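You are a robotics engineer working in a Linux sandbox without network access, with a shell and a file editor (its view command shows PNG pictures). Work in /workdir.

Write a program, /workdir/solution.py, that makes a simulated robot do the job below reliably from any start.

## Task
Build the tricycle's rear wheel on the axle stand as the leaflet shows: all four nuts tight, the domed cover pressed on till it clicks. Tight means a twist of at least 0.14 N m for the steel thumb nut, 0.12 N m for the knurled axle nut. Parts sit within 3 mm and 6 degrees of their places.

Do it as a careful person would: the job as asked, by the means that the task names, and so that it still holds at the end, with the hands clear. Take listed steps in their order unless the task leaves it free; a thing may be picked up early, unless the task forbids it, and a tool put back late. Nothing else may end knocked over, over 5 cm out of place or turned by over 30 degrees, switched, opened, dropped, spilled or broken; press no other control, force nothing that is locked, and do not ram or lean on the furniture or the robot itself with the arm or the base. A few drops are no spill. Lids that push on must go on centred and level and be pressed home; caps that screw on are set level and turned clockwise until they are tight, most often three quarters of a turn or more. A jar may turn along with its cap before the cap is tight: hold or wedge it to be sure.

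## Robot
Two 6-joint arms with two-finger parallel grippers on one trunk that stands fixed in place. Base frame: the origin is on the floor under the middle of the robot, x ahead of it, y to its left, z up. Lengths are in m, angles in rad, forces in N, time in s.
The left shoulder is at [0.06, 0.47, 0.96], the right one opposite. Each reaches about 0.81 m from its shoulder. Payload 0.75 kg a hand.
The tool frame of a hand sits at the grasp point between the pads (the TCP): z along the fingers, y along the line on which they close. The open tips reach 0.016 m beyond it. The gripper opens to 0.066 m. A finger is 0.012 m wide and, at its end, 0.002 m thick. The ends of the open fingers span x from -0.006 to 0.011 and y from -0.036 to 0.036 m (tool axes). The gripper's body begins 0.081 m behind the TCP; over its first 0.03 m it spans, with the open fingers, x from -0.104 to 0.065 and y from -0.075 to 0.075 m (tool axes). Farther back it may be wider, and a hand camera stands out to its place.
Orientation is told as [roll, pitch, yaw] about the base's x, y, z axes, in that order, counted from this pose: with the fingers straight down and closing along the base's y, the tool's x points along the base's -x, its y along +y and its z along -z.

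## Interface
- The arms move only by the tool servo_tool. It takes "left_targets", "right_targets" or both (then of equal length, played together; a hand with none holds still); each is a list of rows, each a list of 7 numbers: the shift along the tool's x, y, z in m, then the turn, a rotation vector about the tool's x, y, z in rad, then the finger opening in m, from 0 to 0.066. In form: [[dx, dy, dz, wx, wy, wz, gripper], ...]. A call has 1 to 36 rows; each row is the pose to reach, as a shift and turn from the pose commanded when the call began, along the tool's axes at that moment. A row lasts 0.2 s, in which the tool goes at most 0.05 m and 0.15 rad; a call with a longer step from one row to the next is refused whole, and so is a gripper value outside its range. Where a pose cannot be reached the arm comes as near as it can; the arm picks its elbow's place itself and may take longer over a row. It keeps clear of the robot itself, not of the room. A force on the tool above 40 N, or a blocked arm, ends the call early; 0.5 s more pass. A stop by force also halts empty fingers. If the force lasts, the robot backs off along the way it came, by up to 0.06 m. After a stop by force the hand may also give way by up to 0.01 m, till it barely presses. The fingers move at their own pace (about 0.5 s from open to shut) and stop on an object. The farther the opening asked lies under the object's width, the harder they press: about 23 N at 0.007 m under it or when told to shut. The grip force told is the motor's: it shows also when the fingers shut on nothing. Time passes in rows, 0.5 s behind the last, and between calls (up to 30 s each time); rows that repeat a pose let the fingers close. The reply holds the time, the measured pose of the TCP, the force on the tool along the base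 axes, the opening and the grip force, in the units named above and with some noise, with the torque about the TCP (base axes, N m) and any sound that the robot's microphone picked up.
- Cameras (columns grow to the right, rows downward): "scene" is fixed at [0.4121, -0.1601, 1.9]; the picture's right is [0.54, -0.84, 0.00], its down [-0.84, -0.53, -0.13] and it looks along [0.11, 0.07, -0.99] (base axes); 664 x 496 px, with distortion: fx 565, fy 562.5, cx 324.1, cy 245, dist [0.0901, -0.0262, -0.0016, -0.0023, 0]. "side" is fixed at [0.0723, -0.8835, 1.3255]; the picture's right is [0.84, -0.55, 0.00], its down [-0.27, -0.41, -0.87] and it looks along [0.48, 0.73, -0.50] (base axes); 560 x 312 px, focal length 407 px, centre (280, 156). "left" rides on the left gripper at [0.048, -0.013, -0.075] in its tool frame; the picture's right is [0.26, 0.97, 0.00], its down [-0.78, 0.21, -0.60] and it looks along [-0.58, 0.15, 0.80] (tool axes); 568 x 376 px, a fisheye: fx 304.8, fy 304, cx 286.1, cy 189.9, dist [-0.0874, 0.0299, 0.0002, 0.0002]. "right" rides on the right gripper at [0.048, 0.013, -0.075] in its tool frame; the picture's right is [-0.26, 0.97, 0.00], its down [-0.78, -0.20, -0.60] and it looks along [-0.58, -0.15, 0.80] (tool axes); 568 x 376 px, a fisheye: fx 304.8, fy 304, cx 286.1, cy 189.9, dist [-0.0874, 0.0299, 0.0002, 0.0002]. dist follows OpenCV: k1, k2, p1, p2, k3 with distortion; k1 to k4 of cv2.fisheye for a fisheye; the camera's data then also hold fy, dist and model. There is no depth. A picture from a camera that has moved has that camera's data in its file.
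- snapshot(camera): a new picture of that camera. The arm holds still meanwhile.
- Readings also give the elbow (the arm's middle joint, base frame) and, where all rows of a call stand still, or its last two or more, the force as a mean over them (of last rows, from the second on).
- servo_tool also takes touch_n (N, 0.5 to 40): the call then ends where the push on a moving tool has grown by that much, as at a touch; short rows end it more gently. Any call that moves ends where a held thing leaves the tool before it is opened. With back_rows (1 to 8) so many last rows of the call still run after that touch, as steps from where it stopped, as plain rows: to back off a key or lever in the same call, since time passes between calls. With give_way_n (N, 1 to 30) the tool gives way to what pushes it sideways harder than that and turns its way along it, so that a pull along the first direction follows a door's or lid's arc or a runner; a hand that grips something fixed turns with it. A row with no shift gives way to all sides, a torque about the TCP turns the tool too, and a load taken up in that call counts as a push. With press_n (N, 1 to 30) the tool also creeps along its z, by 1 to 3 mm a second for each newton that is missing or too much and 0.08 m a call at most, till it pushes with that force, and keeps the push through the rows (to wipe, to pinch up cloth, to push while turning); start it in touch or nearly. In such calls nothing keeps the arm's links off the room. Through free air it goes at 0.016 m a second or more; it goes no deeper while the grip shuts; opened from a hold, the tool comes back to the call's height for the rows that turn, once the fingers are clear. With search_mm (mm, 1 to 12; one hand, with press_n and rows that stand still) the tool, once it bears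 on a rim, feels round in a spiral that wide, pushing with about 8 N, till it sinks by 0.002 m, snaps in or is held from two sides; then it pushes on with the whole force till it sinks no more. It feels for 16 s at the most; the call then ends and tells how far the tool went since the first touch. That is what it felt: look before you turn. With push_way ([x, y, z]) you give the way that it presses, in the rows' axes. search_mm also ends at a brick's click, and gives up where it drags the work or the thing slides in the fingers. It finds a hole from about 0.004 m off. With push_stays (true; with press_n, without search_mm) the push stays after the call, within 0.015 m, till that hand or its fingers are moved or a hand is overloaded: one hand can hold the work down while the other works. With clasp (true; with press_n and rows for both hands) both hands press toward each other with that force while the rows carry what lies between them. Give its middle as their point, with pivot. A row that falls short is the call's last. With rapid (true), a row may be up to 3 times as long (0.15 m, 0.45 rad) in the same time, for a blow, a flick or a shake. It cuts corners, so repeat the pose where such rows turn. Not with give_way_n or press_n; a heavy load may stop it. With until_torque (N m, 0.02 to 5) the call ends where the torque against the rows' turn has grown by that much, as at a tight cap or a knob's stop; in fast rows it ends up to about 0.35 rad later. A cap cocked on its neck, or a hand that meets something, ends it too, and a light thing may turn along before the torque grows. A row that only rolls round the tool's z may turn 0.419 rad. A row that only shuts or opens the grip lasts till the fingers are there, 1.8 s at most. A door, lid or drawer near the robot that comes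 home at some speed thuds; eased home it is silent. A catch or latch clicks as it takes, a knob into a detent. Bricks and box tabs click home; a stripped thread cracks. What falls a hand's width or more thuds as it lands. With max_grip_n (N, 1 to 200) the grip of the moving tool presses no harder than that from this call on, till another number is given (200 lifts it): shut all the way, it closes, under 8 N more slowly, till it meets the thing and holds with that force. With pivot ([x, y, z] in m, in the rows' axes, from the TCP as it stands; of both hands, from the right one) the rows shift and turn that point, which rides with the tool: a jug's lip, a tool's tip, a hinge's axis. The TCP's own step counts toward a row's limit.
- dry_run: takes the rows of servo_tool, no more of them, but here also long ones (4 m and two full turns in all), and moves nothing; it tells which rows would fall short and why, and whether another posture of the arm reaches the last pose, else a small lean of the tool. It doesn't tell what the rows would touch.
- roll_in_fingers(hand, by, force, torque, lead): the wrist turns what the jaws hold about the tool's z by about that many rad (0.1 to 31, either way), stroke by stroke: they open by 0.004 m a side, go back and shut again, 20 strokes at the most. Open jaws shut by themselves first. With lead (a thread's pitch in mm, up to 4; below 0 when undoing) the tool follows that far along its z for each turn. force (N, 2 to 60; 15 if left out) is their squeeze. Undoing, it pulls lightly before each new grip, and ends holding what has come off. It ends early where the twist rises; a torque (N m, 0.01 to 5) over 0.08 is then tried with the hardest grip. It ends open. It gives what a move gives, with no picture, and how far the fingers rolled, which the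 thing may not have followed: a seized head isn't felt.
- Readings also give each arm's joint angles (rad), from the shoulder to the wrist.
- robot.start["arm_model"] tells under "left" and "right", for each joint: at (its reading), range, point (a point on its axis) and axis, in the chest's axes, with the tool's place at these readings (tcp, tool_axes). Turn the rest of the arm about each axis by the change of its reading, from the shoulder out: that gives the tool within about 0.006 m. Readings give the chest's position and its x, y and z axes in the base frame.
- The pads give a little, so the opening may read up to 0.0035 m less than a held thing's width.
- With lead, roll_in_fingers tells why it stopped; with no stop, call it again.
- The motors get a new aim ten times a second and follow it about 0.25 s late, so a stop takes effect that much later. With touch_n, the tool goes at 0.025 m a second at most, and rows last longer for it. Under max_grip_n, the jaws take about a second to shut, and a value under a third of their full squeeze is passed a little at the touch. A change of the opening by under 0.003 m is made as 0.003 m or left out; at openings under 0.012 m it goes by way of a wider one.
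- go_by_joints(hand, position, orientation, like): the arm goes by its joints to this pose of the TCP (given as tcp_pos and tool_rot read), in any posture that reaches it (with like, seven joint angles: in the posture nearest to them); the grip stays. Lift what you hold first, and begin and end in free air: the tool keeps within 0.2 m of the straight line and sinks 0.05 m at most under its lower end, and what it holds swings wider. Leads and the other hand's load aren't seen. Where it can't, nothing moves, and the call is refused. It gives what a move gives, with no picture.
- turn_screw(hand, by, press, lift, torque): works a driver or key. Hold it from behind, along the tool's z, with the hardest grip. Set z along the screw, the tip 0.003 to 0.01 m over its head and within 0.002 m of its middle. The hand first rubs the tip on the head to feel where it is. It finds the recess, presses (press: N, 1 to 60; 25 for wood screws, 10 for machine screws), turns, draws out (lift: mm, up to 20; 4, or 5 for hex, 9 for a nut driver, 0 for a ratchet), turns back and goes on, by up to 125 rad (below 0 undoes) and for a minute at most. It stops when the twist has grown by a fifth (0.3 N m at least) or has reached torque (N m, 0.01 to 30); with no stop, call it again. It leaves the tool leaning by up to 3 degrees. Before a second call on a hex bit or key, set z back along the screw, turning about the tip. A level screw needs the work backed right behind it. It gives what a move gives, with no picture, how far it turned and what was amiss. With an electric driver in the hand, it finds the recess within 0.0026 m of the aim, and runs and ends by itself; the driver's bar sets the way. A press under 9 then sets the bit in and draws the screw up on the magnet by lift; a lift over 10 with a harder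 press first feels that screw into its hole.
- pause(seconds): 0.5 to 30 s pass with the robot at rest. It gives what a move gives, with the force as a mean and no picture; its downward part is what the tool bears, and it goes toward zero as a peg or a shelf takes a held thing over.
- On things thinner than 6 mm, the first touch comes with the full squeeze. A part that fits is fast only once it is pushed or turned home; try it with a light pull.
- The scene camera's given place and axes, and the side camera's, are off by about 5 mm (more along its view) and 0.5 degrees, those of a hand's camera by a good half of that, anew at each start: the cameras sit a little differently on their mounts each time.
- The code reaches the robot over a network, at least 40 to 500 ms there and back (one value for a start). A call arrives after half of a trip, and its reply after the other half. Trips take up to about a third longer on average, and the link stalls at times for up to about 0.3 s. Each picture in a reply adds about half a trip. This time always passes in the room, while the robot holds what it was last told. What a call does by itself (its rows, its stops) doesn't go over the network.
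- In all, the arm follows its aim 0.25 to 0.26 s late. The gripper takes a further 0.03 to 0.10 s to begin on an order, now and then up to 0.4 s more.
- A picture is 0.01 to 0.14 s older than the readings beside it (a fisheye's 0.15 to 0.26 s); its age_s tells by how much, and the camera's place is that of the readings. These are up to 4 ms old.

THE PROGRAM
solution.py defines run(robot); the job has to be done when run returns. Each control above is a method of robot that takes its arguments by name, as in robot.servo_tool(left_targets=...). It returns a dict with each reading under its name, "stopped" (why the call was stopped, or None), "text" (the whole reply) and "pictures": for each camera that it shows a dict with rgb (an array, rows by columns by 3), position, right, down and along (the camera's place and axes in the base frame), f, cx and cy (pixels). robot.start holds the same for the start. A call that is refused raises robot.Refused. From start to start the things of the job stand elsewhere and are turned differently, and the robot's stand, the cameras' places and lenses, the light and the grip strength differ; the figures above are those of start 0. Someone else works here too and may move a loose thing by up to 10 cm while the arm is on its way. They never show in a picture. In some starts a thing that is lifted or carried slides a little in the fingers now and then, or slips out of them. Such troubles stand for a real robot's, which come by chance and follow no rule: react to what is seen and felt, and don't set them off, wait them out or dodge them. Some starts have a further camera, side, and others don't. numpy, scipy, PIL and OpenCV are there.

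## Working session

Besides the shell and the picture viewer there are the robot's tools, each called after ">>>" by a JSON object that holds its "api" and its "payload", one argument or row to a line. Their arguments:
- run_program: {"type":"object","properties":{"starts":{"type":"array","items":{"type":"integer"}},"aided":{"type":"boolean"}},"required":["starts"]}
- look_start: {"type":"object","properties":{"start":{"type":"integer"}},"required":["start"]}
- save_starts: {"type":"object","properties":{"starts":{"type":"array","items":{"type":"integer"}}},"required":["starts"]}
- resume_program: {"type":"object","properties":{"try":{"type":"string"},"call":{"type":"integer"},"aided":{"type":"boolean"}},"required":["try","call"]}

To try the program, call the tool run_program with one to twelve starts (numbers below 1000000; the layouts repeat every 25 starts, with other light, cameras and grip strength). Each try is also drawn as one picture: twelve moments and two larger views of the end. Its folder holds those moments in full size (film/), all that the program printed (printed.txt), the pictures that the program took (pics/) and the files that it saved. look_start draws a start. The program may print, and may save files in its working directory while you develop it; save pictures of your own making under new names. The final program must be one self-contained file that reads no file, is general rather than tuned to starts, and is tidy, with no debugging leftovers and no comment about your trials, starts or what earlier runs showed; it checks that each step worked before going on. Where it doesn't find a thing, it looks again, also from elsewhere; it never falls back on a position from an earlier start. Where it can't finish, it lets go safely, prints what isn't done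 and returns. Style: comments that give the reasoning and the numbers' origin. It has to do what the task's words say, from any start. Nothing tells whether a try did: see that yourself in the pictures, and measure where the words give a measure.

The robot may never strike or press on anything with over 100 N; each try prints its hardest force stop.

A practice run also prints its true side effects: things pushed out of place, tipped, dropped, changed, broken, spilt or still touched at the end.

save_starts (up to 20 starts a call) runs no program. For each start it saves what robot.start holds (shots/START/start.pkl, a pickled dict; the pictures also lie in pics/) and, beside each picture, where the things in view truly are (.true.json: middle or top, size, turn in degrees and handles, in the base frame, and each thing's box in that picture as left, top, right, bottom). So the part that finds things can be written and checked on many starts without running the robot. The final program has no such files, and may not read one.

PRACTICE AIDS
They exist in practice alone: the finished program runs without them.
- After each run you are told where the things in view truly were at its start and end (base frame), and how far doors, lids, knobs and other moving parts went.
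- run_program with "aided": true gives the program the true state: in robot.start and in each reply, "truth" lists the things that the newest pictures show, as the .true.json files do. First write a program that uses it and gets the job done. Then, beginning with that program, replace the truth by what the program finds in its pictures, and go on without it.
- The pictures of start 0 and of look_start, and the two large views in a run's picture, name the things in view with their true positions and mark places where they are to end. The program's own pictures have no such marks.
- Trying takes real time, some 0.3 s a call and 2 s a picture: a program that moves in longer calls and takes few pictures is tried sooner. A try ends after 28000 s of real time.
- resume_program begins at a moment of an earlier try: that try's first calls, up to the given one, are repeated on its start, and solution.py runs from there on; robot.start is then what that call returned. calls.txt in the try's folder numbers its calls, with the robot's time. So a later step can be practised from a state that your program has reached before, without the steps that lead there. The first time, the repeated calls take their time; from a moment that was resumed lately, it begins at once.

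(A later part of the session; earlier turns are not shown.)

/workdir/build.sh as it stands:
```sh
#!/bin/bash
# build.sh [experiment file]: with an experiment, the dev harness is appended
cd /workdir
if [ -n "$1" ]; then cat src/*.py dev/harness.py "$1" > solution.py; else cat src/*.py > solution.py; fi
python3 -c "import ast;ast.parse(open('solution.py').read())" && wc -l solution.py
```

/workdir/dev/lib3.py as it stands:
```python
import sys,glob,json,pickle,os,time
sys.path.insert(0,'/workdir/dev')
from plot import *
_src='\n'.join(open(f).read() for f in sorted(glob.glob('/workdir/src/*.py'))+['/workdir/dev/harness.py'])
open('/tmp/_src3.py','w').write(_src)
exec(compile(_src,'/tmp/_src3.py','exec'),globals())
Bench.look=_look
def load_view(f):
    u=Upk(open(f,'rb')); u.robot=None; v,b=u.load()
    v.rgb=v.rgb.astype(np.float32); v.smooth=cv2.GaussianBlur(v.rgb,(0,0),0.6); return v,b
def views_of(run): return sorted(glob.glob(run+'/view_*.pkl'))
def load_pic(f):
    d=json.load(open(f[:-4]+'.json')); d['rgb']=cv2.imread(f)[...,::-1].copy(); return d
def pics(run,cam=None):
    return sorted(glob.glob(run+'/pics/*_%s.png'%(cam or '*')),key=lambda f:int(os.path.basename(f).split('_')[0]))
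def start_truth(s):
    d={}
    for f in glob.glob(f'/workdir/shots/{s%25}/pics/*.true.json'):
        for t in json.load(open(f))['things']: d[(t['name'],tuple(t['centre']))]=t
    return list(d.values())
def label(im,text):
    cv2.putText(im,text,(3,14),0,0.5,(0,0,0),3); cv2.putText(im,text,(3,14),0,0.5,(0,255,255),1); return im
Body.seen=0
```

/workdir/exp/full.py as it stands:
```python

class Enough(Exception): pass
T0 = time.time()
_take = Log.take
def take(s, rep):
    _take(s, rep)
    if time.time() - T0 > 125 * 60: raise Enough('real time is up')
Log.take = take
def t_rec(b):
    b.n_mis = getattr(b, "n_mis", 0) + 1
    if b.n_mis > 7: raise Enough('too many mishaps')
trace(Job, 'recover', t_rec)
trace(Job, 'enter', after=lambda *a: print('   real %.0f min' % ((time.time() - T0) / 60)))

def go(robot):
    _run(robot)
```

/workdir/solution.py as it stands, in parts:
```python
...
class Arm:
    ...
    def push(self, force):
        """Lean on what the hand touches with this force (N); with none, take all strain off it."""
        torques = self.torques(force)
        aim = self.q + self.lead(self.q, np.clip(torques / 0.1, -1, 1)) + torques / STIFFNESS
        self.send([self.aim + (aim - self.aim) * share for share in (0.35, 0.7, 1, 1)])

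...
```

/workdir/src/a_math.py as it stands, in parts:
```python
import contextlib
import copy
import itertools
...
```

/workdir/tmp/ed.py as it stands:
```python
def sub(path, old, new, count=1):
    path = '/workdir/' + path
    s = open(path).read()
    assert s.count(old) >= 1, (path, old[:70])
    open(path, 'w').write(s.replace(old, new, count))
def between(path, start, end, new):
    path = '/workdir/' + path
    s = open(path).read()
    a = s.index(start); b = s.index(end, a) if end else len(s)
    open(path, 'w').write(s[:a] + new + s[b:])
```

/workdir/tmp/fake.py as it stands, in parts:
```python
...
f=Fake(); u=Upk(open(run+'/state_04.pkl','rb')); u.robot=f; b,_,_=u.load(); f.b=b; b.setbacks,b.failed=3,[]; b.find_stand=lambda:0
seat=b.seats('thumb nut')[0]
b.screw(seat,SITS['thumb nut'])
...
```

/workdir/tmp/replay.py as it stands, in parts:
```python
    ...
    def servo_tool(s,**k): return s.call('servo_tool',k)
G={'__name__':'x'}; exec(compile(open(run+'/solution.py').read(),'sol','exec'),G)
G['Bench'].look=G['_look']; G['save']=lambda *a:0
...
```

```bash
cd /workdir/tmp; cat > e72.py <<'EOF'
from ed import *
sub('src/a_math.py','import contextlib\n','''"""Builds the tricycle's rear wheel on the axle stand, in the leaflet's order.

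Seeing. Every thing has a model of its edges, which is fitted to the pictures. The fixed camera finds
the board and the stand; the hand cameras find the parts, and measure how each sits in the fingers
and on the wheel.

Moving. The joints are soft, and their readings are off by degrees. So each arm learns its errors
from every picture in which the board, the stand or the wheel shows, and leads its joints by their
friction. The force readings are too coarse to feel a part; what the hand meets shows in how far it
falls short of its goal, and the joints' give turns an aim beyond a contact into a known push.

Building. The right hand puts every part on; the left one fetches those that lie out of its reach.
A part is lined up by eye, slid on, let go and looked at. Nuts are run down stroke by stroke until
the twist asked for shows, and the cover is pressed until it clicks. A step that fails is taken up
again from wherever the part then is.

Units are m, rad and N; sizes that are listed in mm say so.
"""

import contextlib
''')
EOF
python3 e72.py; cd ..; ./build.sh; awk 'length>120' src/*.py; python3 tmp/names.py solution.py; python3 tmp/fake.py 2>&1 | tail -3; grep -n "open(\|pickle\|truth" solution.py; rm -rf old/src_r5; cp -r src old/src_r5
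```

```text
2141 solution.py
unknown set()
attrs {'__dict__'}
unused {None, '_'}
  File "/tmp/_src3.py", line 785, in follow
    raise Mishap(f"something is in the {self.side} hand's way")
lib3.Mishap: something is in the right hand's way
```

```bash
cd /workdir; python3 tmp/fake.py 2>&1 | grep -v "^    " | tail -12; sed -e "s#open(run+'/solution.py').read()#open('/tmp/new_sol.py').read()#" tmp/replay.py > tmp/replay2.py; cat src/*.py dev/harness.py exp/full.py > /tmp/new_sol.py; export OMP_NUM_THREADS=1 OPENBLAS_NUM_THREADS=1; (timeout 280 python3 tmp/replay2.py runs/042_start143 > /tmp/a.txt 2>&1 &); timeout 280 python3 tmp/replay2.py runs/042_start136 2>&1 | tail -22 | cut -c1-200; sleep 5; tail -22 /tmp/a.txt | cut -c1-200
```

```text
 [0] screw
 [0] turn wheel from -75 by 83
Traceback (most recent call last):
  File "/workdir/tmp/fake.py", line 18, in <module>
  File "/tmp/_src3.py", line 2293, in g
  File "/tmp/_src3.py", line 1965, in screw
  File "/tmp/_src3.py", line 2293, in g
  File "/tmp/_src3.py", line 1934, in turn_wheel
  File "/tmp/_src3.py", line 1916, in come_round
  File "/tmp/_src3.py", line 1097, in cross_to
  File "/tmp/_src3.py", line 785, in follow
lib3.Mishap: something is in the right hand's way
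e 2285, in g
  File "sol", line 1852, in put_on
  File "sol", line 2285, in g
  File "sol", line 1571, in check_hold
  File "sol", line 1117, in look
  File "sol", line 686, in snapshot
  File "sol", line 2165, in f
  File "/workdir/tmp/replay2.py", line 21, in snapshot
    def snapshot(s,**k): return s.call('snapshot',k)
                                ~~~~~~^^^^^^^^^^^^^^
  File "/workdir/tmp/replay2.py", line 13, in call
    assert e['call']==name,(s.n,name)
           ^^^^^^^^^^^^^^^
AssertionError: (160, 'snapshot')
! crashed AssertionError: (160, 'snapshot')
!end: calls 159 t=312 cpu=27

042_start136 calls 160 743 dev 0.0023 n 77 [1.8 4.5 7.7 8.7]
    107 [-3.   1.1 -8.1] 0.02 tyre ['move', 'rise', 'pick']
    96 [2.5 1.3 6.8] 0.04 None ['move', 'rise', 'let_go']
    121 [-0.8 -1.5  6.4] 0.06 None ['move', 'rise', 'let_go']
    138 [-2.5 -0.4 -5.8] 0.03 tyre ['move', 'rise', 'pick']
line 2285, in g
  File "sol", line 2285, in g
  File "sol", line 2068, in recover
  File "sol", line 2285, in g
  File "sol", line 798, in push
  File "sol", line 751, in send
  File "sol", line 2165, in f
  File "/workdir/tmp/replay2.py", line 22, in servo_tool
    def servo_tool(s,**k): return s.call('servo_tool',k)
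                                  ~~~~~~^^^^^^^^^^^^^^^^
  File "/workdir/tmp/replay2.py", line 13, in call
    assert e['call']==name,(s.n,name)
           ^^^^^^^^^^^^^^^
AssertionError: (17, 'servo_tool')
! crashed AssertionError: (17, 'servo_tool')
!end: calls 16 t=48 cpu=14

042_start143 calls 17 755 dev 0.4592 n 5 [1.4 3.  3.1 3.1]
    13 [-0.4  0.8 -3. ] 0.15 None ['cross_to', 'look_at', 'survey']
    4 [-0.6 -0.2 -2.8] 0.18 None ['cross_to', 'look_at', 'survey']
    11 [-0.6  0.5 -1.1] 0.32 None ['cross_to', 'look_at', 'survey']
    8 [-0.2 -1.1 -0.3] 0.16 None ['cross_to', 'look_at', 'survey']
```

```bash
cd /workdir; sed -e 's/^seat=b.seats/lib3.HELD_UP=1; _t=Arm.track_aim\ndef ta(a,m,w,f):\n    e=(a.pose()[0]-a.pose(a.q-m)[0])*1e3\n    if norm(e)>6: print("miss",e,m*1e3,w,a.q,a.lead(a.q,w)*1e3,a.friction*1e3)\n    _t(a,m,w,f)\nArm.track_aim=ta\nseat=b.seats/' tmp/fake.py > tmp/fake2.py; python3 tmp/fake2.py 2>&1 | grep "miss\|^T" | head; grep -m3 "pick\|set down" runs/042_start143/out.txt | cut -c1-150; grep -m3 "pick\|set down" /tmp/rp/042_start143/out.txt | cut -c1-150
```

```text
miss [ -2.5  -2.2 -17.9] [ 0.  29.6  0.1  0.1  0.1 -0. ] [ 1.  1.  1. -1. -1.  1.] [ 0.7  1.   0.8 -0.4  1.   1. ] [  5.2 -11.3  -4.7  -6.7  -2.1   4.4] [5.2 0.8 0.4 0.8 0.8 4.4]
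miss [-1.5 -0.9 -8.1] [-0.  12.8  0.7  1.9  0.1 -4.4] [-0.  -0.1 -1.   0.8 -0.1 -1. ] [ 0.7  1.   0.9 -0.4  1.   1. ] [ -0.  -27.7 -19.5  -2.4  -1.1  -4.4] [5.2 0.1 0.  0.8 0.8 4.4]
miss [ -2.7  -2.9 -11. ] [-0.1 14.2  7.5 -2.2  0.1  4.1] [-0.  1.  1. -1. -1.  1.] [ 0.7  1.1  0.9 -0.4  1.   1. ] [ -0.1 -12.   -4.9  -6.5  -2.1   4.1] [5.2 0.1 0.1 0.7 0.8 4.1]
miss [-3.2 -1.4 -9.6] [ 0.  12.9  7.   1.1  0.1 -3.9] [ 0.   1.   1.   0.8 -1.  -1. ] [ 0.5  1.   0.9  0.2  1.1 -0.9] [  0.  -11.9  -4.6   3.5  -1.7  -3.9] [ 5.1 -0.5  0.1  0.7  0.8  3.9]
miss [-3.3 -1.4 -9.2] [ 0.1 12.5  6.6  1.2  0.1 -3.7] [ 0.   1.   1.   0.9 -1.  -1. ] [ 0.5  1.   0.9  0.2  1.1 -0.9] [  0.1 -12.3  -5.    3.6  -1.7  -3.7] [ 5.1 -0.9 -0.3  0.6  0.8  3.7]
miss [ -0.6  -0.8 -12.2] [ -0.8  27.9 -12.5  -0.3   4.6  -0.1] [-1.  1. -1.  1.  1. -1.] [ 0.5  1.   0.9  0.2  1.1 -0.9] [ -5.1 -12.8 -17.2   3.7   0.5  -3.5] [ 5.1 -1.3 -0.6  0.5  0.9  3.5]
miss [-0.8 -1.8 -6.2] [-2.2 10.4  0.7 -0.1  0.5 -0.2] [-0.4 -0.1 -1.  -0.   0.3 -0. ] [ 0.5  1.   0.9  0.2  1.1 -0.9] [ -2.2 -26.2 -17.5   2.3  -0.4  -0.2] [ 5.1 -1.9 -0.4  0.5  0.9  3.5]
miss [ -0.4  -0.7 -11.5] [ -0.8  26.7 -12.7  -0.3   4.7  -0.1] [-1.  1. -1.  1.  1. -1.] [ 0.5  1.   0.9  0.2  1.1 -0.9] [ -4.9 -13.4 -17.4   3.7   0.5  -3.5] [ 4.9 -1.9 -0.4  0.5  0.9  3.5]
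miss [-0.8 -1.7 -5.9] [-2.   9.9  0.7 -0.1  0.6 -0.2] [-0.4 -0.1 -1.  -0.   0.3 -0. ] [ 0.5  1.   0.9  0.2  1.1 -0.9] [ -2.  -26.1 -17.7   2.3  -0.3  -0.2] [ 4.8 -2.5 -0.3  0.5  0.9  3.5]
miss [ -0.2  -0.6 -10.7] [ -0.8  25.4 -12.9  -0.3   4.7  -0.1] [-1.  1. -1.  1.  1. -1.] [ 0.5  1.   0.9  0.2  1.1 -0.9] [ -4.7 -14.  -17.6   3.7   0.5  -3.5] [ 4.7 -2.5 -0.3  0.5  0.9  3.5]
 [21] pick thumb nut right at [118.1  -7.5  -0. ] tilt 0 slant 30 az 20 seat ease 0.83
 [29] set down right
 [41] pick collar left at [-111.9  361.7    0.1] tilt 0 slant 10 az -40 seat ease 0.87
```

```bash
cd /workdir; sed -i 's/^seat=b.seats/lib3.HELD_UP=1\nseat=b.seats/' tmp/fake.py; python3 tmp/fake.py 2>&1 | tail -1; head -8 /tmp/rp/042_start143/out.txt | cut -c1-170; echo; head -5 runs/042_start143/out.txt | cut -c1-170; head -24 runs/042_start143/calls.txt | awk '{printf "%s ", $4}'
```

```text
T the bush is nowhere to be seen
Traceback (most recent call last):
  File "sol", line 1749, in start
  File "sol", line 2285, in g
  File "sol", line 1333, in survey
  File "sol", line 1191, in look_at
  File "sol", line 1092, in cross_to
  File "sol", line 782, in follow
x.Mishap: something is in the right hand's way

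 [19] survey: missing []
 [21] pick thumb nut right at [118.1  -7.5  -0. ] tilt 0 slant 30 az 20 seat ease 0.83
 [27]   closed 18.4 of 19.8 33.4 moved [-0.5  0.1 -0.1]
 [29]   hold m 0.81/0.79 n 107 shift [ 0.7  0.1 -0.7] turn [-0.1 -0.4  0. ] w 18.4 est-true [ 0.9  0.2 -1.5] z 32.3 tilt 0 yaw 60.0
 [29] set down right
servo_tool servo_tool snapshot servo_tool snapshot servo_tool snapshot servo_tool snapshot servo_tool servo_tool snapshot servo_tool snapshot servo_tool servo_tool snapshot servo_tool snapshot servo_tool snapshot servo_tool snapshot servo_tool 
```

>>> {"api": "run_program", "payload": {
  "starts": [214,223,201,203,205,206,208,209,215,217,222,224]
}}

```text
start 214: the program ran to its end; ended at 1857 s after 812 calls; force stops 0; side effects: none; picture: runs/043_start214/film.png
truly, at the start (base frame, m): black axle collar middle [0.526, 0.339, 0.746], turned -47.0 degrees; studded wheel disc middle [0.676, -0.295, 0.765], turned -90.0 degrees; solid tyre middle [0.676, 0.162, 0.76], turned -47.0 degrees; drilled wheel disc middle [0.549, -0.476, 0.757], turned 85.0 degrees; nylon wheel bush middle [0.448, 0.244, 0.758], turned -116.0 degrees; thick axle washer middle [0.49, 0.13, 0.759], turned -90.0 degrees; steel thumb nut middle [0.454, -0.219, 0.759], turned 21.0 degrees; steel thumb nut middle [0.541, -0.24, 0.759], turned -82.0 degrees; steel thumb nut middle [0.49, -0.289, 0.759], turned -90.0 degrees; knurled axle nut middle [0.43, -0.026, 0.75], turned -91.0 degrees; domed axle cover middle [0.503, -0.138, 0.759], turned -111.0 degrees; wheel board middle [0.6, -0.1, 0.752], turned -90.0 degrees
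truly, at the end (base frame, m): black axle collar middle [0.642, -0.101, 0.779], turned -168.0 degrees; studded wheel disc middle [0.641, -0.101, 0.801], turned 107.0 degrees; solid tyre middle [0.642, -0.102, 0.799], turned 50.0 degrees; drilled wheel disc middle [0.641, -0.101, 0.807], turned -12.0 degrees; nylon wheel bush middle [0.641, -0.101, 0.816], turned -168.0 degrees; thick axle washer middle [0.642, -0.101, 0.827], turned -114.0 degrees; steel thumb nut middle [0.652, -0.058, 0.812], turned -134.0 degrees; steel thumb nut middle [0.673, -0.131, 0.812], turned 105.0 degrees; steel thumb nut middle [0.599, -0.114, 0.812], turned -116.0 degrees; knurled axle nut middle [0.642, -0.101, 0.837], turned 146.0 degrees; domed axle cover middle [0.642, -0.101, 0.841], turned -65.0 degrees
The wheel is built: four nuts tight, the cover clicked home.

start 223: the program ran to its end; ended at 2177 s after 824 calls; force stops 0; side effects: none; picture: runs/043_start223/film.png
truly, at the start (base frame, m): black axle collar middle [0.564, 0.244, 0.755], turned -55.0 degrees; studded wheel disc middle [0.676, -0.295, 0.765], turned -90.0 degrees; solid tyre middle [0.653, 0.116, 0.76], turned 173.0 degrees; drilled wheel disc middle [0.476, -0.423, 0.757], turned -158.0 degrees; nylon wheel bush middle [0.461, 0.257, 0.758], turned -48.0 degrees; thick axle washer middle [0.49, 0.13, 0.759], turned -90.0 degrees; steel thumb nut middle [0.492, -0.098, 0.759], turned 49.0 degrees; steel thumb nut middle [0.497, -0.158, 0.759], turned -94.0 degrees; steel thumb nut middle [0.462, -0.282, 0.759], turned -39.0 degrees; knurled axle nut middle [0.43, -0.197, 0.75], turned 133.0 degrees; domed axle cover middle [0.502, -0.01, 0.759], turned 68.0 degrees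; wheel board middle [0.6, -0.1, 0.752], turned -90.0 degrees; axle stand middle [0.64, -0.1, 0.795], turned -90.0 degrees
truly, at the end (base frame, m): studded wheel disc middle [0.649, -0.098, 0.801], turned -23.0 degrees; solid tyre middle [0.649, -0.099, 0.799], turned -162.0 degrees; drilled wheel disc middle [0.649, -0.098, 0.807], turned -144.0 degrees; nylon wheel bush middle [0.649, -0.098, 0.816], turned -124.0 degrees; thick axle washer middle [0.648, -0.098, 0.827], turned -108.0 degrees; steel thumb nut middle [0.666, -0.057, 0.812], turned 141.0 degrees; steel thumb nut middle [0.675, -0.133, 0.812], turned -81.0 degrees; steel thumb nut middle [0.605, -0.103, 0.812], turned 158.0 degrees; knurled axle nut middle [0.648, -0.098, 0.837], turned -167.0 degrees; domed axle cover middle [0.648, -0.098, 0.841], turned 99.0 degrees
The wheel is built: four nuts tight, the cover clicked home.

start 201: the program ran to its end; ended at 2064 s after 743 calls; force stops 0; side effects: none; picture: runs/043_start201/film.png
truly, at the start (base frame, m): black axle collar middle [0.449, 0.217, 0.755], turned -109.0 degrees; studded wheel disc middle [0.626, -0.295, 0.765], turned -90.0 degrees; solid tyre middle [0.626, 0.098, 0.76], turned -132.0 degrees; drilled wheel disc middle [0.433, -0.424, 0.757], turned 17.0 degrees; nylon wheel bush middle [0.579, 0.248, 0.758], turned -70.0 degrees; thick axle washer middle [0.44, 0.13, 0.759], turned -90.0 degrees; steel thumb nut middle [0.438, 0.017, 0.759], turned -92.0 degrees; steel thumb nut middle [0.432, -0.042, 0.759], turned -114.0 degrees; steel thumb nut middle [0.394, -0.301, 0.759], turned -151.0 degrees; knurled axle nut middle [0.38, 0.007, 0.751], turned -94.0 degrees; domed axle cover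 middle [0.461, -0.131, 0.759], turned 117.0 degrees
truly, at the end (base frame, m): black axle collar middle [0.596, -0.099, 0.779], turned -126.0 degrees; studded wheel disc middle [0.596, -0.099, 0.801], turned -10.0 degrees; solid tyre middle [0.596, -0.1, 0.799], turned -94.0 degrees; drilled wheel disc middle [0.596, -0.099, 0.807], turned -132.0 degrees; nylon wheel bush middle [0.596, -0.099, 0.816], turned -92.0 degrees; thick axle washer middle [0.596, -0.099, 0.827], turned -58.0 degrees; steel thumb nut middle [0.554, -0.114, 0.812], turned 168.0 degrees; steel thumb nut middle [0.604, -0.056, 0.812], turned 42.0 degrees; steel thumb nut middle [0.629, -0.127, 0.812], turned -134.0 degrees; knurled axle nut middle [0.596, -0.099, 0.837], turned -82.0 degrees; domed axle cover middle [0.596, -0.099, 0.841], turned 156.0 degrees; wheel board middle [0.553, -0.099, 0.752], turned -90.0 degrees
Trying again: stopped in row 7 (right hand): the held thing left the tool; the commanded pose is now the measured one.
The wheel is built: four nuts tight, the cover clicked home.

start 203: the program ran to its end; ended at 2076 s after 779 calls; force stops 0; side effects: none; picture: runs/043_start203/film.png
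truly, at the start (base frame, m): black axle collar middle [0.547, 0.339, 0.746], turned -80.0 degrees; studded wheel disc middle [0.677, -0.358, 0.765], turned 75.0 degrees; solid tyre middle [0.692, 0.212, 0.76], turned -1.0 degrees; drilled wheel disc middle [0.471, -0.46, 0.757], turned 158.0 degrees; nylon wheel bush middle [0.562, 0.203, 0.758], turned -113.0 degrees; thick axle washer middle [0.49, 0.13, 0.759], turned -90.0 degrees; steel thumb nut middle [0.582, -0.242, 0.759], turned 164.0 degrees; steel thumb nut middle [0.492, -0.27, 0.759], turned 145.0 degrees; steel thumb nut middle [0.533, -0.337, 0.759], turned 29.0 degrees; knurled axle nut middle [0.441, -0.098, 0.755], turned 137.0 degrees; domed axle cover middle [0.472, -0.033, 0.759], turned -173.0 degrees; wheel board middle [0.6, -0.1, 0.752], turned -90.0 degrees; axle stand middle [0.64, -0.1, 0.795], turned -90.0 degrees
truly, at the end (base frame, m): black axle collar middle [0.647, -0.098, 0.779], turned -160.0 degrees; studded wheel disc middle [0.646, -0.098, 0.801], turned -144.0 degrees; solid tyre middle [0.646, -0.099, 0.799], turned 75.0 degrees; drilled wheel disc middle [0.647, -0.098, 0.807], turned -145.0 degrees; nylon wheel bush middle [0.647, -0.098, 0.816], turned -114.0 degrees; thick axle washer middle [0.647, -0.099, 0.827], turned -44.0 degrees; steel thumb nut middle [0.665, -0.058, 0.812], turned -96.0 degrees; steel thumb nut middle [0.603, -0.102, 0.812], turned -6.0 degrees; steel thumb nut middle [0.672, -0.134, 0.812], turned 113.0 degrees; knurled axle nut middle [0.647, -0.098, 0.837], turned 76.0 degrees; domed axle cover middle [0.647, -0.098, 0.841], turned -158.0 degrees
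Trying again: the collar is not where it was seen.
The wheel is built: four nuts tight, the cover clicked home.

start 205: the program ran to its end; ended at 1897 s after 805 calls; force stops 0; side effects: none; picture: runs/043_start205/film.png
truly, at the start (base frame, m): black axle collar middle [0.469, 0.21, 0.755], turned -87.0 degrees; studded wheel disc middle [0.721, -0.32, 0.765], turned 95.0 degrees; solid tyre middle [0.636, 0.146, 0.76], turned -67.0 degrees; drilled wheel disc middle [0.507, -0.466, 0.757], turned 172.0 degrees; nylon wheel bush middle [0.529, 0.35, 0.749], turned -104.0 degrees; thick axle washer middle [0.49, 0.13, 0.759], turned -90.0 degrees; steel thumb nut middle [0.503, -0.146, 0.759], turned -139.0 degrees; steel thumb nut middle [0.493, -0.099, 0.759], turned -131.0 degrees; steel thumb nut middle [0.563, -0.349, 0.759], turned -92.0 degrees; knurled axle nut middle [0.495, 0.036, 0.755], turned 117.0 degrees; domed axle cover middle [0.473, -0.03, 0.759], turned 156.0 degrees; wheel board middle [0.6, -0.1, 0.752], turned -90.0 degrees; axle stand middle [0.64, -0.1, 0.795], turned -90.0 degrees
truly, at the end (base frame, m): studded wheel disc middle [0.644, -0.099, 0.801], turned -138.0 degrees; solid tyre middle [0.644, -0.099, 0.799], turned -9.0 degrees; drilled wheel disc middle [0.644, -0.098, 0.807], turned -139.0 degrees; nylon wheel bush middle [0.644, -0.099, 0.816], turned -145.0 degrees; thick axle washer middle [0.645, -0.099, 0.827], turned -77.0 degrees; steel thumb nut middle [0.657, -0.057, 0.812], turned 50.0 degrees; steel thumb nut middle [0.601, -0.108, 0.812], turned 164.0 degrees; steel thumb nut middle [0.674, -0.131, 0.812], turned 67.0 degrees; knurled axle nut middle [0.644, -0.099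, 0.837], turned 100.0 degrees; domed axle cover middle [0.644, -0.099, 0.841], turned -174.0 degrees
The wheel is built: four nuts tight, the cover clicked home.

start 206: the program ran to its end; ended at 1936 s after 877 calls; force stops 0; side effects: none; picture: runs/043_start206/film.png
truly, at the start (base frame, m): black axle collar middle [0.538, 0.22, 0.755], turned -169.0 degrees; studded wheel disc middle [0.683, -0.312, 0.765], turned -6.0 degrees; solid tyre middle [0.655, 0.125, 0.76], turned -90.0 degrees; drilled wheel disc middle [0.484, -0.432, 0.757], turned -124.0 degrees; nylon wheel bush middle [0.543, 0.3, 0.749], turned -1.0 degrees; thick axle washer middle [0.49, 0.13, 0.759], turned -90.0 degrees; steel thumb nut middle [0.565, -0.231, 0.759], turned 64.0 degrees; steel thumb nut middle [0.49, -0.148, 0.759], turned -1.0 degrees; steel thumb nut middle [0.56, -0.305, 0.759], turned -127.0 degrees; knurled axle nut middle [0.49, 0.068, 0.755], turned -90.0 degrees; domed axle cover middle [0.445, -0.022, 0.759], turned -43.0 degrees; wheel board middle [0.6, -0.1, 0.752], turned -90.0 degrees; axle stand middle [0.64, -0.1, 0.795], turned -90.0 degrees
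truly, at the end (base frame, m): black axle collar middle [0.644, -0.1, 0.779], turned 167.0 degrees; studded wheel disc middle [0.644, -0.1, 0.801], turned 100.0 degrees; solid tyre middle [0.644, -0.1, 0.799], turned -87.0 degrees; drilled wheel disc middle [0.644, -0.1, 0.807], turned -140.0 degrees; nylon wheel bush middle [0.644, -0.1, 0.816], turned 15.0 degrees; thick axle washer middle [0.644, -0.1, 0.827], turned -118.0 degrees; steel thumb nut middle [0.601, -0.107, 0.812], turned -74.0 degrees; steel thumb nut middle [0.659, -0.058, 0.812], turned 96.0 degrees; steel thumb nut middle [0.672, -0.133, 0.812], turned -44.0 degrees; knurled axle nut middle [0.644, -0.1, 0.837], turned -90.0 degrees; domed axle cover middle [0.644, -0.1, 0.841], turned -21.0 degrees
Trying again: the drilled disc would not go on.
The wheel is built: four nuts tight, the cover clicked home.

start 208: the program ran to its end; ended at 1240 s after 589 calls; force stops 0; side effects: none; picture: runs/043_start208/film.png
truly, at the start (base frame, m): black axle collar middle [0.564, 0.323, 0.755], turned -61.0 degrees; studded wheel disc middle [0.626, -0.245, 0.765], turned -90.0 degrees; solid tyre middle [0.627, 0.176, 0.76], turned 3.0 degrees; drilled wheel disc middle [0.481, -0.423, 0.757], turned -88.0 degrees; nylon wheel bush middle [0.488, 0.196, 0.758], turned 170.0 degrees; thick axle washer middle [0.44, 0.18, 0.759], turned -90.0 degrees; steel thumb nut middle [0.502, -0.166, 0.759], turned -157.0 degrees; steel thumb nut middle [0.446, -0.021, 0.759], turned -4.0 degrees; steel thumb nut middle [0.412, -0.268, 0.759], turned -151.0 degrees; knurled axle nut middle [0.38, 0.058, 0.75], turned 171.0 degrees; domed axle cover middle [0.437, -0.082,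 0.759], turned -41.0 degrees; wheel board middle [0.55, -0.05, 0.752], turned -90.0 degrees; axle stand middle [0.59, -0.05, 0.795], turned -90.0 degrees
truly, at the end (base frame, m): black axle collar middle [0.59, -0.051, 0.779], turned -108.0 degrees; studded wheel disc middle [0.59, -0.051, 0.801], turned 179.0 degrees; solid tyre middle [0.589, -0.051, 0.799], turned 137.0 degrees; drilled wheel disc middle [0.589, -0.051, 0.807], turned 61.0 degrees; nylon wheel bush middle [0.488, 0.196, 0.758], turned 170.0 degrees; thick axle washer middle [0.44, 0.18, 0.759], turned -90.0 degrees; steel thumb nut middle [0.628, -0.029, 0.812], turned 8.0 degrees; steel thumb nut middle [0.557, -0.048, 0.812], turned -89.0 degrees; steel thumb nut middle [0.552, -0.029, 0.812], turned 12.0 degrees; knurled axle nut middle [0.379, 0.058, 0.75], turned 169.0 degrees; domed axle cover middle [0.437, -0.082, 0.759], turned -41.0 degrees
Trying again: stopped in row 17 (right hand): the held thing left the tool; the commanded pose is now the measured one.
Trying again: neither hand can get at the thumb nut.
Trying again: neither hand can get at the thumb nut.
Trying again: neither hand can get at the thumb nut.
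Trying again: neither hand can get at the thumb nut.
Trying again: neither hand can get at the thumb nut.
Trying again: neither hand can get at the thumb nut.
Trying again: neither hand can get at the thumb nut.
Trying again: neither hand can get at the thumb nut.
Trying again: neither hand can get at the thumb nut.
Trying again: neither hand can get at the thumb nut.
Stopped: the thumb nut could not be fitted. Not done: thumb nut, bush, washer, axle nut, cover.

start 209: the program ran to its end; ended at 1962 s after 808 calls; force stops 0; side effects: none; picture: runs/043_start209/film.png
truly, at the start (base frame, m): black axle collar middle [0.485, 0.281, 0.755], turned 156.0 degrees; studded wheel disc middle [0.693, -0.343, 0.765], turned 2.0 degrees; solid tyre middle [0.674, 0.197, 0.76], turned -21.0 degrees; drilled wheel disc middle [0.504, -0.416, 0.757], turned 108.0 degrees; nylon wheel bush middle [0.606, 0.345, 0.749], turned 81.0 degrees; thick axle washer middle [0.49, 0.13, 0.759], turned -90.0 degrees; steel thumb nut middle [0.487, -0.136, 0.759], turned 128.0 degrees; steel thumb nut middle [0.504, -0.19, 0.759], turned 60.0 degrees; steel thumb nut middle [0.521, -0.296, 0.759], turned 163.0 degrees; knurled axle nut middle [0.463, 0.067, 0.755], turned 127.0 degrees; domed axle cover middle [0.447, -0.062, 0.759], turned 13.0 degrees; wheel board middle [0.6, -0.1, 0.752], turned -90.0 degrees; axle stand middle [0.64, -0.1, 0.795], turned -90.0 degrees
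truly, at the end (base frame, m): studded wheel disc middle [0.643, -0.1, 0.801], turned 100.0 degrees; solid tyre middle [0.643, -0.101, 0.799], turned -23.0 degrees; drilled wheel disc middle [0.644, -0.1, 0.807], turned 101.0 degrees; nylon wheel bush middle [0.644, -0.1, 0.816], turned 83.0 degrees; thick axle washer middle [0.644, -0.1, 0.827], turned -22.0 degrees; steel thumb nut middle [0.672, -0.134, 0.812], turned 104.0 degrees; steel thumb nut middle [0.6, -0.108, 0.812], turned 10.0 degrees; steel thumb nut middle [0.658, -0.058, 0.812], turned 9.0 degrees; knurled axle nut middle [0.644, -0.1, 0.837], turned 97.0 degrees; domed axle cover middle [0.644, -0.1, 0.841], turned 43.0 degrees
Trying again: stopped in row 6 (right hand): the held thing left the tool; the commanded pose is now the measured one.
The wheel is built: four nuts tight, the cover clicked home.

start 215: the program ran to its end; ended at 339 s after 187 calls; force stops 0; side effects: none; picture: runs/043_start215/film.png
truly, at the start (base frame, m): black axle collar middle [0.433, 0.119, 0.751], turned -25.0 degrees; studded wheel disc middle [0.708, -0.309, 0.765], turned -89.0 degrees; solid tyre middle [0.637, 0.143, 0.76], turned -89.0 degrees; drilled wheel disc middle [0.579, -0.479, 0.757], turned -99.0 degrees; nylon wheel bush middle [0.633, 0.329, 0.749], turned -108.0 degrees; thick axle washer middle [0.49, 0.13, 0.759], turned -90.0 degrees; steel thumb nut middle [0.561, -0.242, 0.759], turned 145.0 degrees; steel thumb nut middle [0.457, -0.239, 0.759], turned -122.0 degrees; steel thumb nut middle [0.569, -0.351, 0.759], turned -120.0 degrees; knurled axle nut middle [0.507, 0.067, 0.755], turned 125.0 degrees; domed axle cover middle [0.45, -0.113,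 0.759], turned 31.0 degrees; wheel board middle [0.6, -0.1, 0.752], turned -90.0 degrees; axle stand middle [0.64, -0.1, 0.795], turned -90.0 degrees
truly, at the end (base frame, m): black axle collar middle [0.425, 0.063, 0.75], turned -97.0 degrees; studded wheel disc middle [0.708, -0.309, 0.765], turned -89.0 degrees; solid tyre middle [0.637, 0.143, 0.76], turned -89.0 degrees; drilled wheel disc middle [0.579, -0.479, 0.757], turned -99.0 degrees; nylon wheel bush middle [0.633, 0.329, 0.749], turned -108.0 degrees; thick axle washer middle [0.49, 0.13, 0.759], turned -90.0 degrees; steel thumb nut middle [0.561, -0.242, 0.759], turned 145.0 degrees; steel thumb nut middle [0.457, -0.239, 0.759], turned -122.0 degrees; steel thumb nut middle [0.569, -0.351, 0.759], turned -120.0 degrees; knurled axle nut middle [0.507, 0.067, 0.755], turned 125.0 degrees; domed axle cover middle [0.45, -0.113, 0.759], turned 31.0 degrees
Trying again: the collar is not where it was seen.
Trying again: something is in the way of the collar.
Trying again: stopped in row 6 (right hand): the held thing left the tool; the commanded pose is now the measured one.
Trying again: the collar is not where it was seen.
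Trying again: the collar is not where it was seen.
Trying again: the collar is not where it was seen.
Trying again: the collar is not where it was seen.
Trying again: the collar is not where it was seen.
Trying again: the collar is not where it was seen.
Trying again: the collar is not where it was seen.
Trying again: the collar is not where it was seen.
Trying again: the collar is not where it was seen.
Stopped: the collar could not be fitted. Not done: collar, studded disc, tyre, drilled disc, thumb nut, thumb nut, thumb nut, bush, washer, axle nut, cover.

start 217: the program ran to its end; ended at 1723 s after 753 calls; force stops 0; side effects: none; picture: runs/043_start217/film.png
truly, at the start (base frame, m): black axle collar middle [0.596, 0.295, 0.755], turned 37.0 degrees; studded wheel disc middle [0.67, -0.311, 0.765], turned 77.0 degrees; solid tyre middle [0.663, 0.149, 0.76], turned 1.0 degrees; drilled wheel disc middle [0.478, -0.355, 0.757], turned -90.0 degrees; nylon wheel bush middle [0.519, 0.309, 0.758], turned 68.0 degrees; thick axle washer middle [0.44, 0.18, 0.759], turned -90.0 degrees; steel thumb nut middle [0.45, 0.03, 0.759], turned 147.0 degrees; steel thumb nut middle [0.43, -0.015, 0.759], turned 129.0 degrees; steel thumb nut middle [0.44, -0.239, 0.759], turned -90.0 degrees; knurled axle nut middle [0.431, 0.081, 0.755], turned 101.0 degrees; domed axle cover middle [0.501, -0.223, 0.759], turned 140.0 degrees; wheel board middle [0.55, -0.05, 0.752], turned -90.0 degrees; axle stand middle [0.59, -0.05, 0.795], turned -90.0 degrees
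truly, at the end (base frame, m): black axle collar middle [0.596, -0.048, 0.779], turned -36.0 degrees; studded wheel disc middle [0.596, -0.047, 0.801], turned -134.0 degrees; solid tyre middle [0.596, -0.048, 0.799], turned 94.0 degrees; drilled wheel disc middle [0.597, -0.048, 0.807], turned -15.0 degrees; nylon wheel bush middle [0.596, -0.047, 0.816], turned -64.0 degrees; thick axle washer middle [0.596, -0.048, 0.827], turned -123.0 degrees; steel thumb nut middle [0.554, -0.059, 0.812], turned 25.0 degrees; steel thumb nut middle [0.627, -0.078, 0.812], turned -149.0 degrees; steel thumb nut middle [0.607, -0.005, 0.812], turned 15.0 degrees; knurled axle nut middle [0.596, -0.048, 0.837], turned 67.0 degrees; domed axle cover middle [0.596, -0.048, 0.841], turned 85.0 degrees
The wheel is built: four nuts tight, the cover clicked home.

start 222: the program ran to its end; ended at 1969 s after 828 calls; force stops 0; side effects: none; picture: runs/043_start222/film.png
truly, at the start (base frame, m): black axle collar middle [0.515, 0.142, 0.755], turned 56.0 degrees; studded wheel disc middle [0.723, -0.332, 0.765], turned -84.0 degrees; solid tyre middle [0.709, 0.201, 0.76], turned 115.0 degrees; drilled wheel disc middle [0.616, -0.539, 0.757], turned 99.0 degrees; nylon wheel bush middle [0.5, 0.298, 0.749], turned 146.0 degrees; thick axle washer middle [0.54, 0.08, 0.759], turned -90.0 degrees; steel thumb nut middle [0.598, -0.308, 0.759], turned 145.0 degrees; steel thumb nut middle [0.563, -0.102, 0.759], turned 52.0 degrees; steel thumb nut middle [0.618, -0.355, 0.759], turned -106.0 degrees; knurled axle nut middle [0.493, -0.063, 0.755], turned 172.0 degrees; domed axle cover middle [0.516, -0.19, 0.759], turned 60.0 degrees
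truly, at the end (base frame, m): black axle collar middle [0.684, -0.154, 0.779], turned -89.0 degrees; studded wheel disc middle [0.684, -0.153, 0.801], turned -18.0 degrees; solid tyre middle [0.683, -0.153, 0.799], turned 82.0 degrees; drilled wheel disc middle [0.684, -0.154, 0.807], turned -138.0 degrees; nylon wheel bush middle [0.685, -0.153, 0.816], turned 164.0 degrees; thick axle washer middle [0.684, -0.154, 0.827], turned -60.0 degrees; steel thumb nut middle [0.714, -0.186, 0.812], turned -126.0 degrees; steel thumb nut middle [0.698, -0.112, 0.812], turned -139.0 degrees; steel thumb nut middle [0.641, -0.162, 0.812], turned -139.0 degrees; knurled axle nut middle [0.685, -0.154, 0.837], turned 115.0 degrees; domed axle cover middle [0.685, -0.154, 0.841], turned 120.0 degrees
The wheel is built: four nuts tight, the cover clicked home.

start 224: the program ran to its end; ended at 1779 s after 735 calls; force stops 0; side effects: none; picture: runs/043_start224/film.png
truly, at the start (base frame, m): black axle collar middle [0.533, 0.242, 0.755], turned 112.0 degrees; studded wheel disc middle [0.626, -0.295, 0.765], turned -90.0 degrees; solid tyre middle [0.605, 0.125, 0.76], turned -90.0 degrees; drilled wheel disc middle [0.52, -0.463, 0.757], turned 0.0 degrees; nylon wheel bush middle [0.537, 0.286, 0.758], turned 24.0 degrees; thick axle washer middle [0.44, 0.13, 0.759], turned -90.0 degrees; steel thumb nut middle [0.484, -0.22, 0.759], turned -127.0 degrees; steel thumb nut middle [0.405, -0.168, 0.759], turned -77.0 degrees; steel thumb nut middle [0.401, -0.332, 0.759], turned -64.0 degrees; knurled axle nut middle [0.406, 0.074, 0.755], turned 14.0 degrees; domed axle cover middle [0.424, -0.239, 0.759], turned 40.0 degrees; wheel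 board middle [0.55, -0.1, 0.752], turned -90.0 degrees; axle stand middle [0.59, -0.1, 0.795], turned -90.0 degrees
truly, at the end (base frame, m): studded wheel disc middle [0.595, -0.099, 0.801], turned -18.0 degrees; solid tyre middle [0.595, -0.099, 0.799], turned -60.0 degrees; drilled wheel disc middle [0.595, -0.099, 0.807], turned -137.0 degrees; nylon wheel bush middle [0.595, -0.099, 0.816], turned 57.0 degrees; thick axle washer middle [0.594, -0.099, 0.827], turned -45.0 degrees; steel thumb nut middle [0.608, -0.057, 0.812], turned -22.0 degrees; steel thumb nut middle [0.552, -0.108, 0.812], turned 128.0 degrees; steel thumb nut middle [0.624, -0.132, 0.812], turned -58.0 degrees; knurled axle nut middle [0.594, -0.099, 0.837], turned -14.0 degrees; domed axle cover middle [0.594, -0.099, 0.841], turned -18.0 degrees; wheel board middle [0.552, -0.099, 0.752], turned -90.0 degrees
The wheel is built: four nuts tight, the cover clicked home.
```

View /workdir/runs/043_start215/film.png

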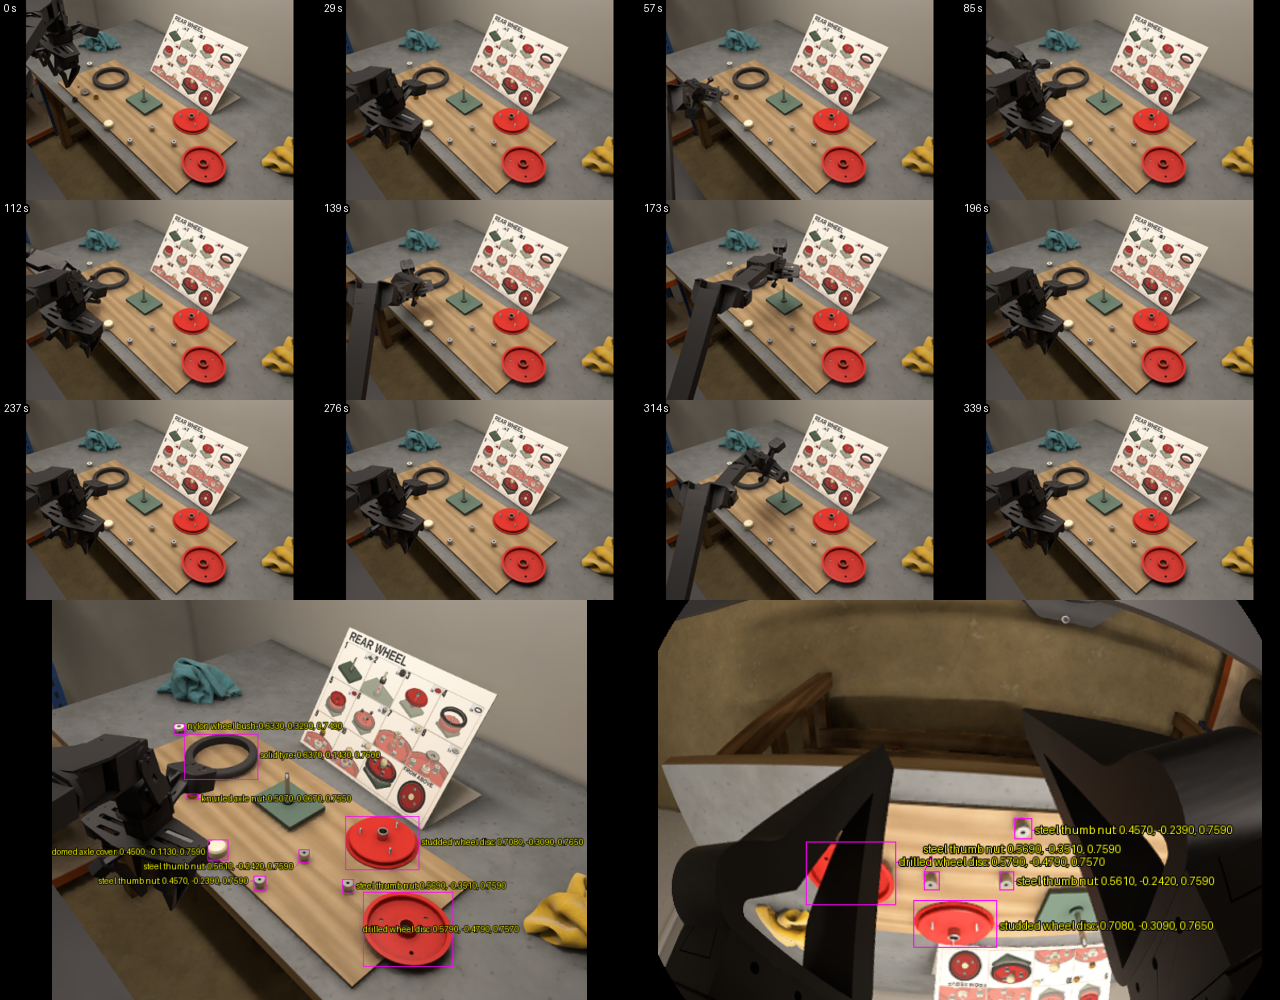

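View /workdir/runs/043_start208/film.png

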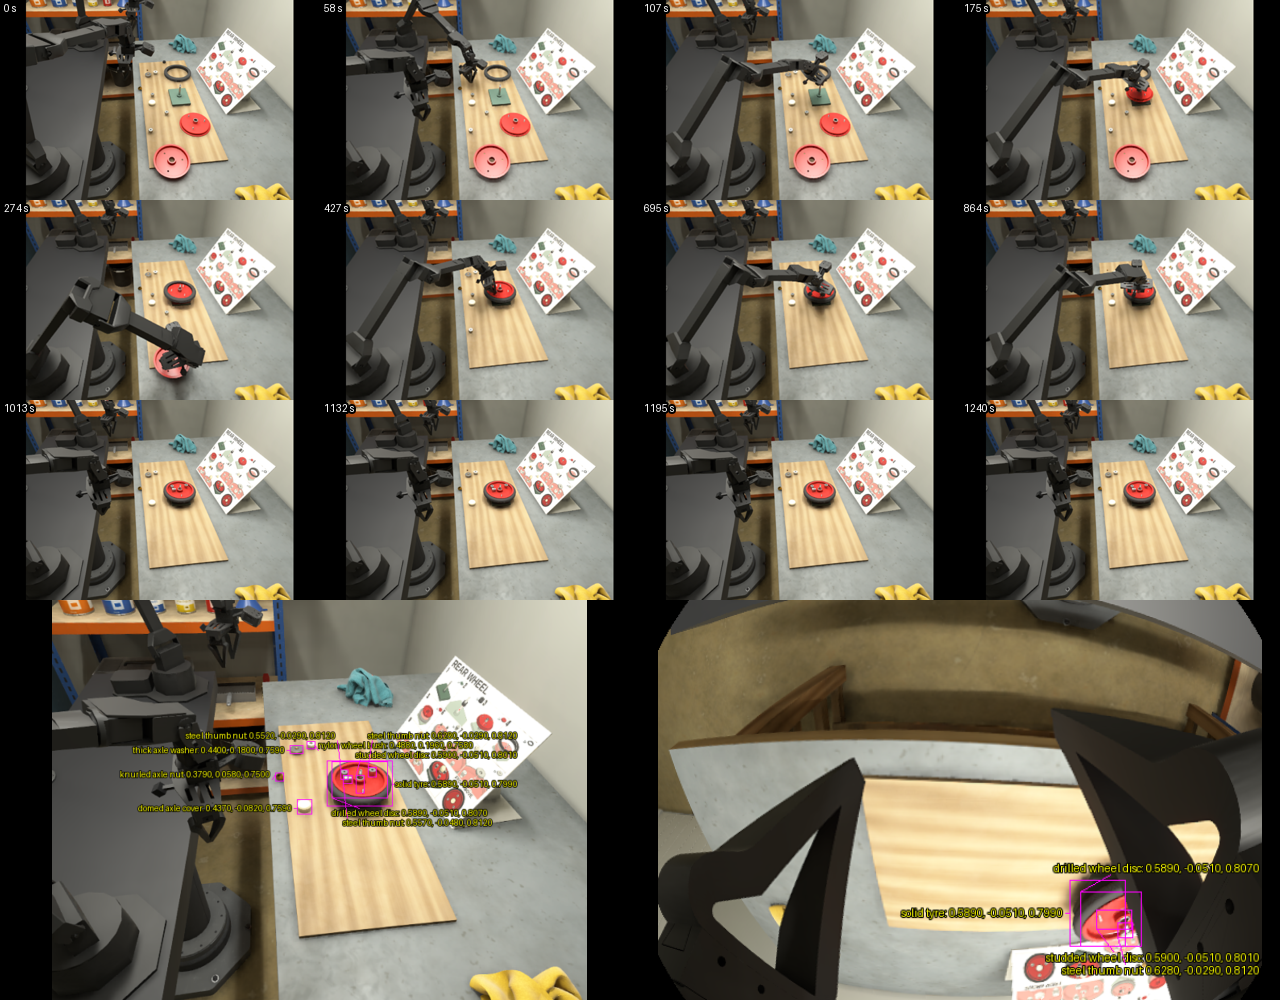

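```bash
cd /workdir; cp solution.py old/solution_r5.py; ls runs/043_start215/pics/*.png | xargs -n1 basename | tr '\n' ' '; echo; cat runs/043_start215/calls.txt | awk '{printf "%s:%s ", $1, substr($4,1,2)}'; echo; cat tmp/vz.py; ls runs/043_start208/pics/*.png | tail -50 | xargs -n1 basename | tr '\n' ' '
```

```text
000_left.png 000_right.png 000_scene.png 000_side.png 004_scene.png 006_right.png 009_right.png 011_right.png 015_left.png 018_left.png 022_right.png 026_right.png 035_right.png 039_left.png 047_left.png 051_left.png 061_left.png 071_right.png 074_right.png 083_right.png 090_right.png 092_right.png 095_right.png 097_right.png 104_scene.png 105_right.png 107_right.png 109_right.png 112_right.png 118_scene.png 119_right.png 121_right.png 123_right.png 126_right.png 132_scene.png 133_right.png 135_right.png 137_right.png 139_right.png 146_scene.png 147_right.png 149_right.png 151_right.png 153_right.png 160_scene.png 161_right.png 163_right.png 165_right.png 167_right.png 174_scene.png 175_right.png 177_right.png 179_right.png 181_right.png 188_scene.png 189_right.png 191_right.png 193_right.png 195_right.png 202_scene.png 203_right.png 205_right.png 207_right.png 209_right.png 216_scene.png 
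1:se 2:se 3:sn 4:se 5:sn 6:se 7:sn 8:se 9:sn 10:se 11:se 12:sn 13:se 14:sn 15:se 16:se 17:sn 18:se 19:se 20:sn 21:se 22:se 23:se 24:se 25:se 26:se 27:sn 28:se 29:se 30:sn 31:se 32:se 33:se 34:se 35:se 36:sn 37:se 38:se 39:sn 40:se 41:se 42:se 43:se 44:se 45:se 46:se 47:sn 48:se 49:se 50:se 51:se 52:se 53:se 54:se 55:sn 56:se 57:sn 58:se 59:se 60:se 61:se 62:se 63:se 64:se 65:sn 66:se 67:se 68:se 69:se 70:se 71:sn 72:se 73:sn 74:se 75:sn 76:se 77:sn 78:se 79:se 80:se 81:se 82:se 83:sn 84:sn 85:se 86:sn 87:se 88:sn 89:se 90:sn 91:se 92:se 93:se 94:se 95:se 96:sn 97:sn 98:se 99:sn 100:se 101:sn 102:se 103:sn 104:se 105:se 106:se 107:se 108:se 109:sn 110:sn 111:se 112:sn 113:se 114:sn 115:se 116:sn 117:se 118:se 119:se 120:se 121:se 122:sn 123:sn 124:se 125:sn 126:se 127:sn 128:se 129:sn 130:se 131:se 132:se 133:se 134:se 135:sn 136:sn 137:se 138:sn 139:se 140:sn 141:se 142:sn 143:se 144:se 145:se 146:se 147:se 148:sn 149:sn 150:se 151:sn 152:se 153:sn 154:se 155:sn 156:se 157:se 158:se 159:se 160:se 161:sn 162:sn 163:se 164:sn 165:se 166:sn 167:se 168:sn 169:se 170:se 171:se 172:se 173:se 174:sn 175:sn 176:se 177:sn 178:se 179:sn 180:se 181:sn 182:se 183:se 184:se 185:se 186:se 187:sn 
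import sys; sys.path.insert(0,'/workdir/dev')
from lib3 import *
run=glob.glob('/workdir/runs/0%s'%sys.argv[1].replace('/','_start'))[0]
ims=[]
for n in sys.argv[2:]:
    raw=n.endswith('r'); n=n.rstrip('r')
    v,b=load_view(run+'/view_%03d.pkl'%int(n))
    p,R=b.right.hand_in(v); c=v.project(p+R@PINCH)
    im=show(v,[] if raw else b.things(),None,2.5,(c[0]-80,c[1]-90,c[0]+80,c[1]+60))
    ims.append(label(cv2.resize(im,(400,375)),'%s m%.2f'%(n,v.match)))
while len(ims)%3: ims.append(0*ims[0])
cv2.imwrite('/workdir/tmp/p.png',np.vstack([np.hstack(ims[i:i+3]) for i in range(0,len(ims),3)]))
402_right.png 404_right.png 415_right.png 417_right.png 432_right.png 444_right.png 456_right.png 468_right.png 500_right.png 502_right.png 510_right.png 512_right.png 514_right.png 521_right.png 529_scene.png 530_right.png 532_right.png 534_right.png 536_right.png 538_right.png 540_right.png 542_right.png 544_right.png 547_left.png 549_left.png 552_right.png 555_left.png 559_right.png 561_right.png 563_right.png 565_right.png 571_scene.png 573_right.png 579_scene.png 581_right.png 587_scene.png 589_right.png 595_scene.png 597_right.png 603_scene.png 605_right.png 612_scene.png 614_right.png 621_scene.png 623_right.png 629_scene.png 631_right.png 637_scene.png 639_right.png 645_scene.png 
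```

```bash
cd /workdir; cat > tmp/mont.py <<'EOF'
import sys,glob,cv2,numpy as np,os
run=glob.glob('/workdir/runs/0%s'%sys.argv[1].replace('/','_start'))[0]
crop=None; ims=[]
for n in sys.argv[2:]:
    if ',' in n: crop=[int(x) for x in n.split(',')]; continue
    f=glob.glob(run+'/pics/%03d_*.png'%int(n))[0]; im=cv2.imread(f)
    if crop: im=im[crop[1]:crop[3],crop[0]:crop[2]]
    im=cv2.resize(im,(480,320),interpolation=cv2.INTER_CUBIC if crop else cv2.INTER_AREA); t=os.path.basename(f)[:-4]
    cv2.putText(im,t,(3,14),0,0.5,(0,0,0),3); cv2.putText(im,t,(3,14),0,0.5,(0,255,255),1); ims.append(im)
while len(ims)%3: ims.append(0*ims[0])
cv2.imwrite('/workdir/tmp/p.png',np.vstack([np.hstack(ims[i:i+3]) for i in range(0,len(ims),3)]))
EOF
python3 tmp/mont.py 43/215 22 26 35 39 47 51 61 71 74 83 90 92; cp tmp/p.png tmp/p1.png; python3 tmp/mont.py 43/215 95 97 105 107 109 112 119 121 123 126 133 139
```

```text
(no output)
```

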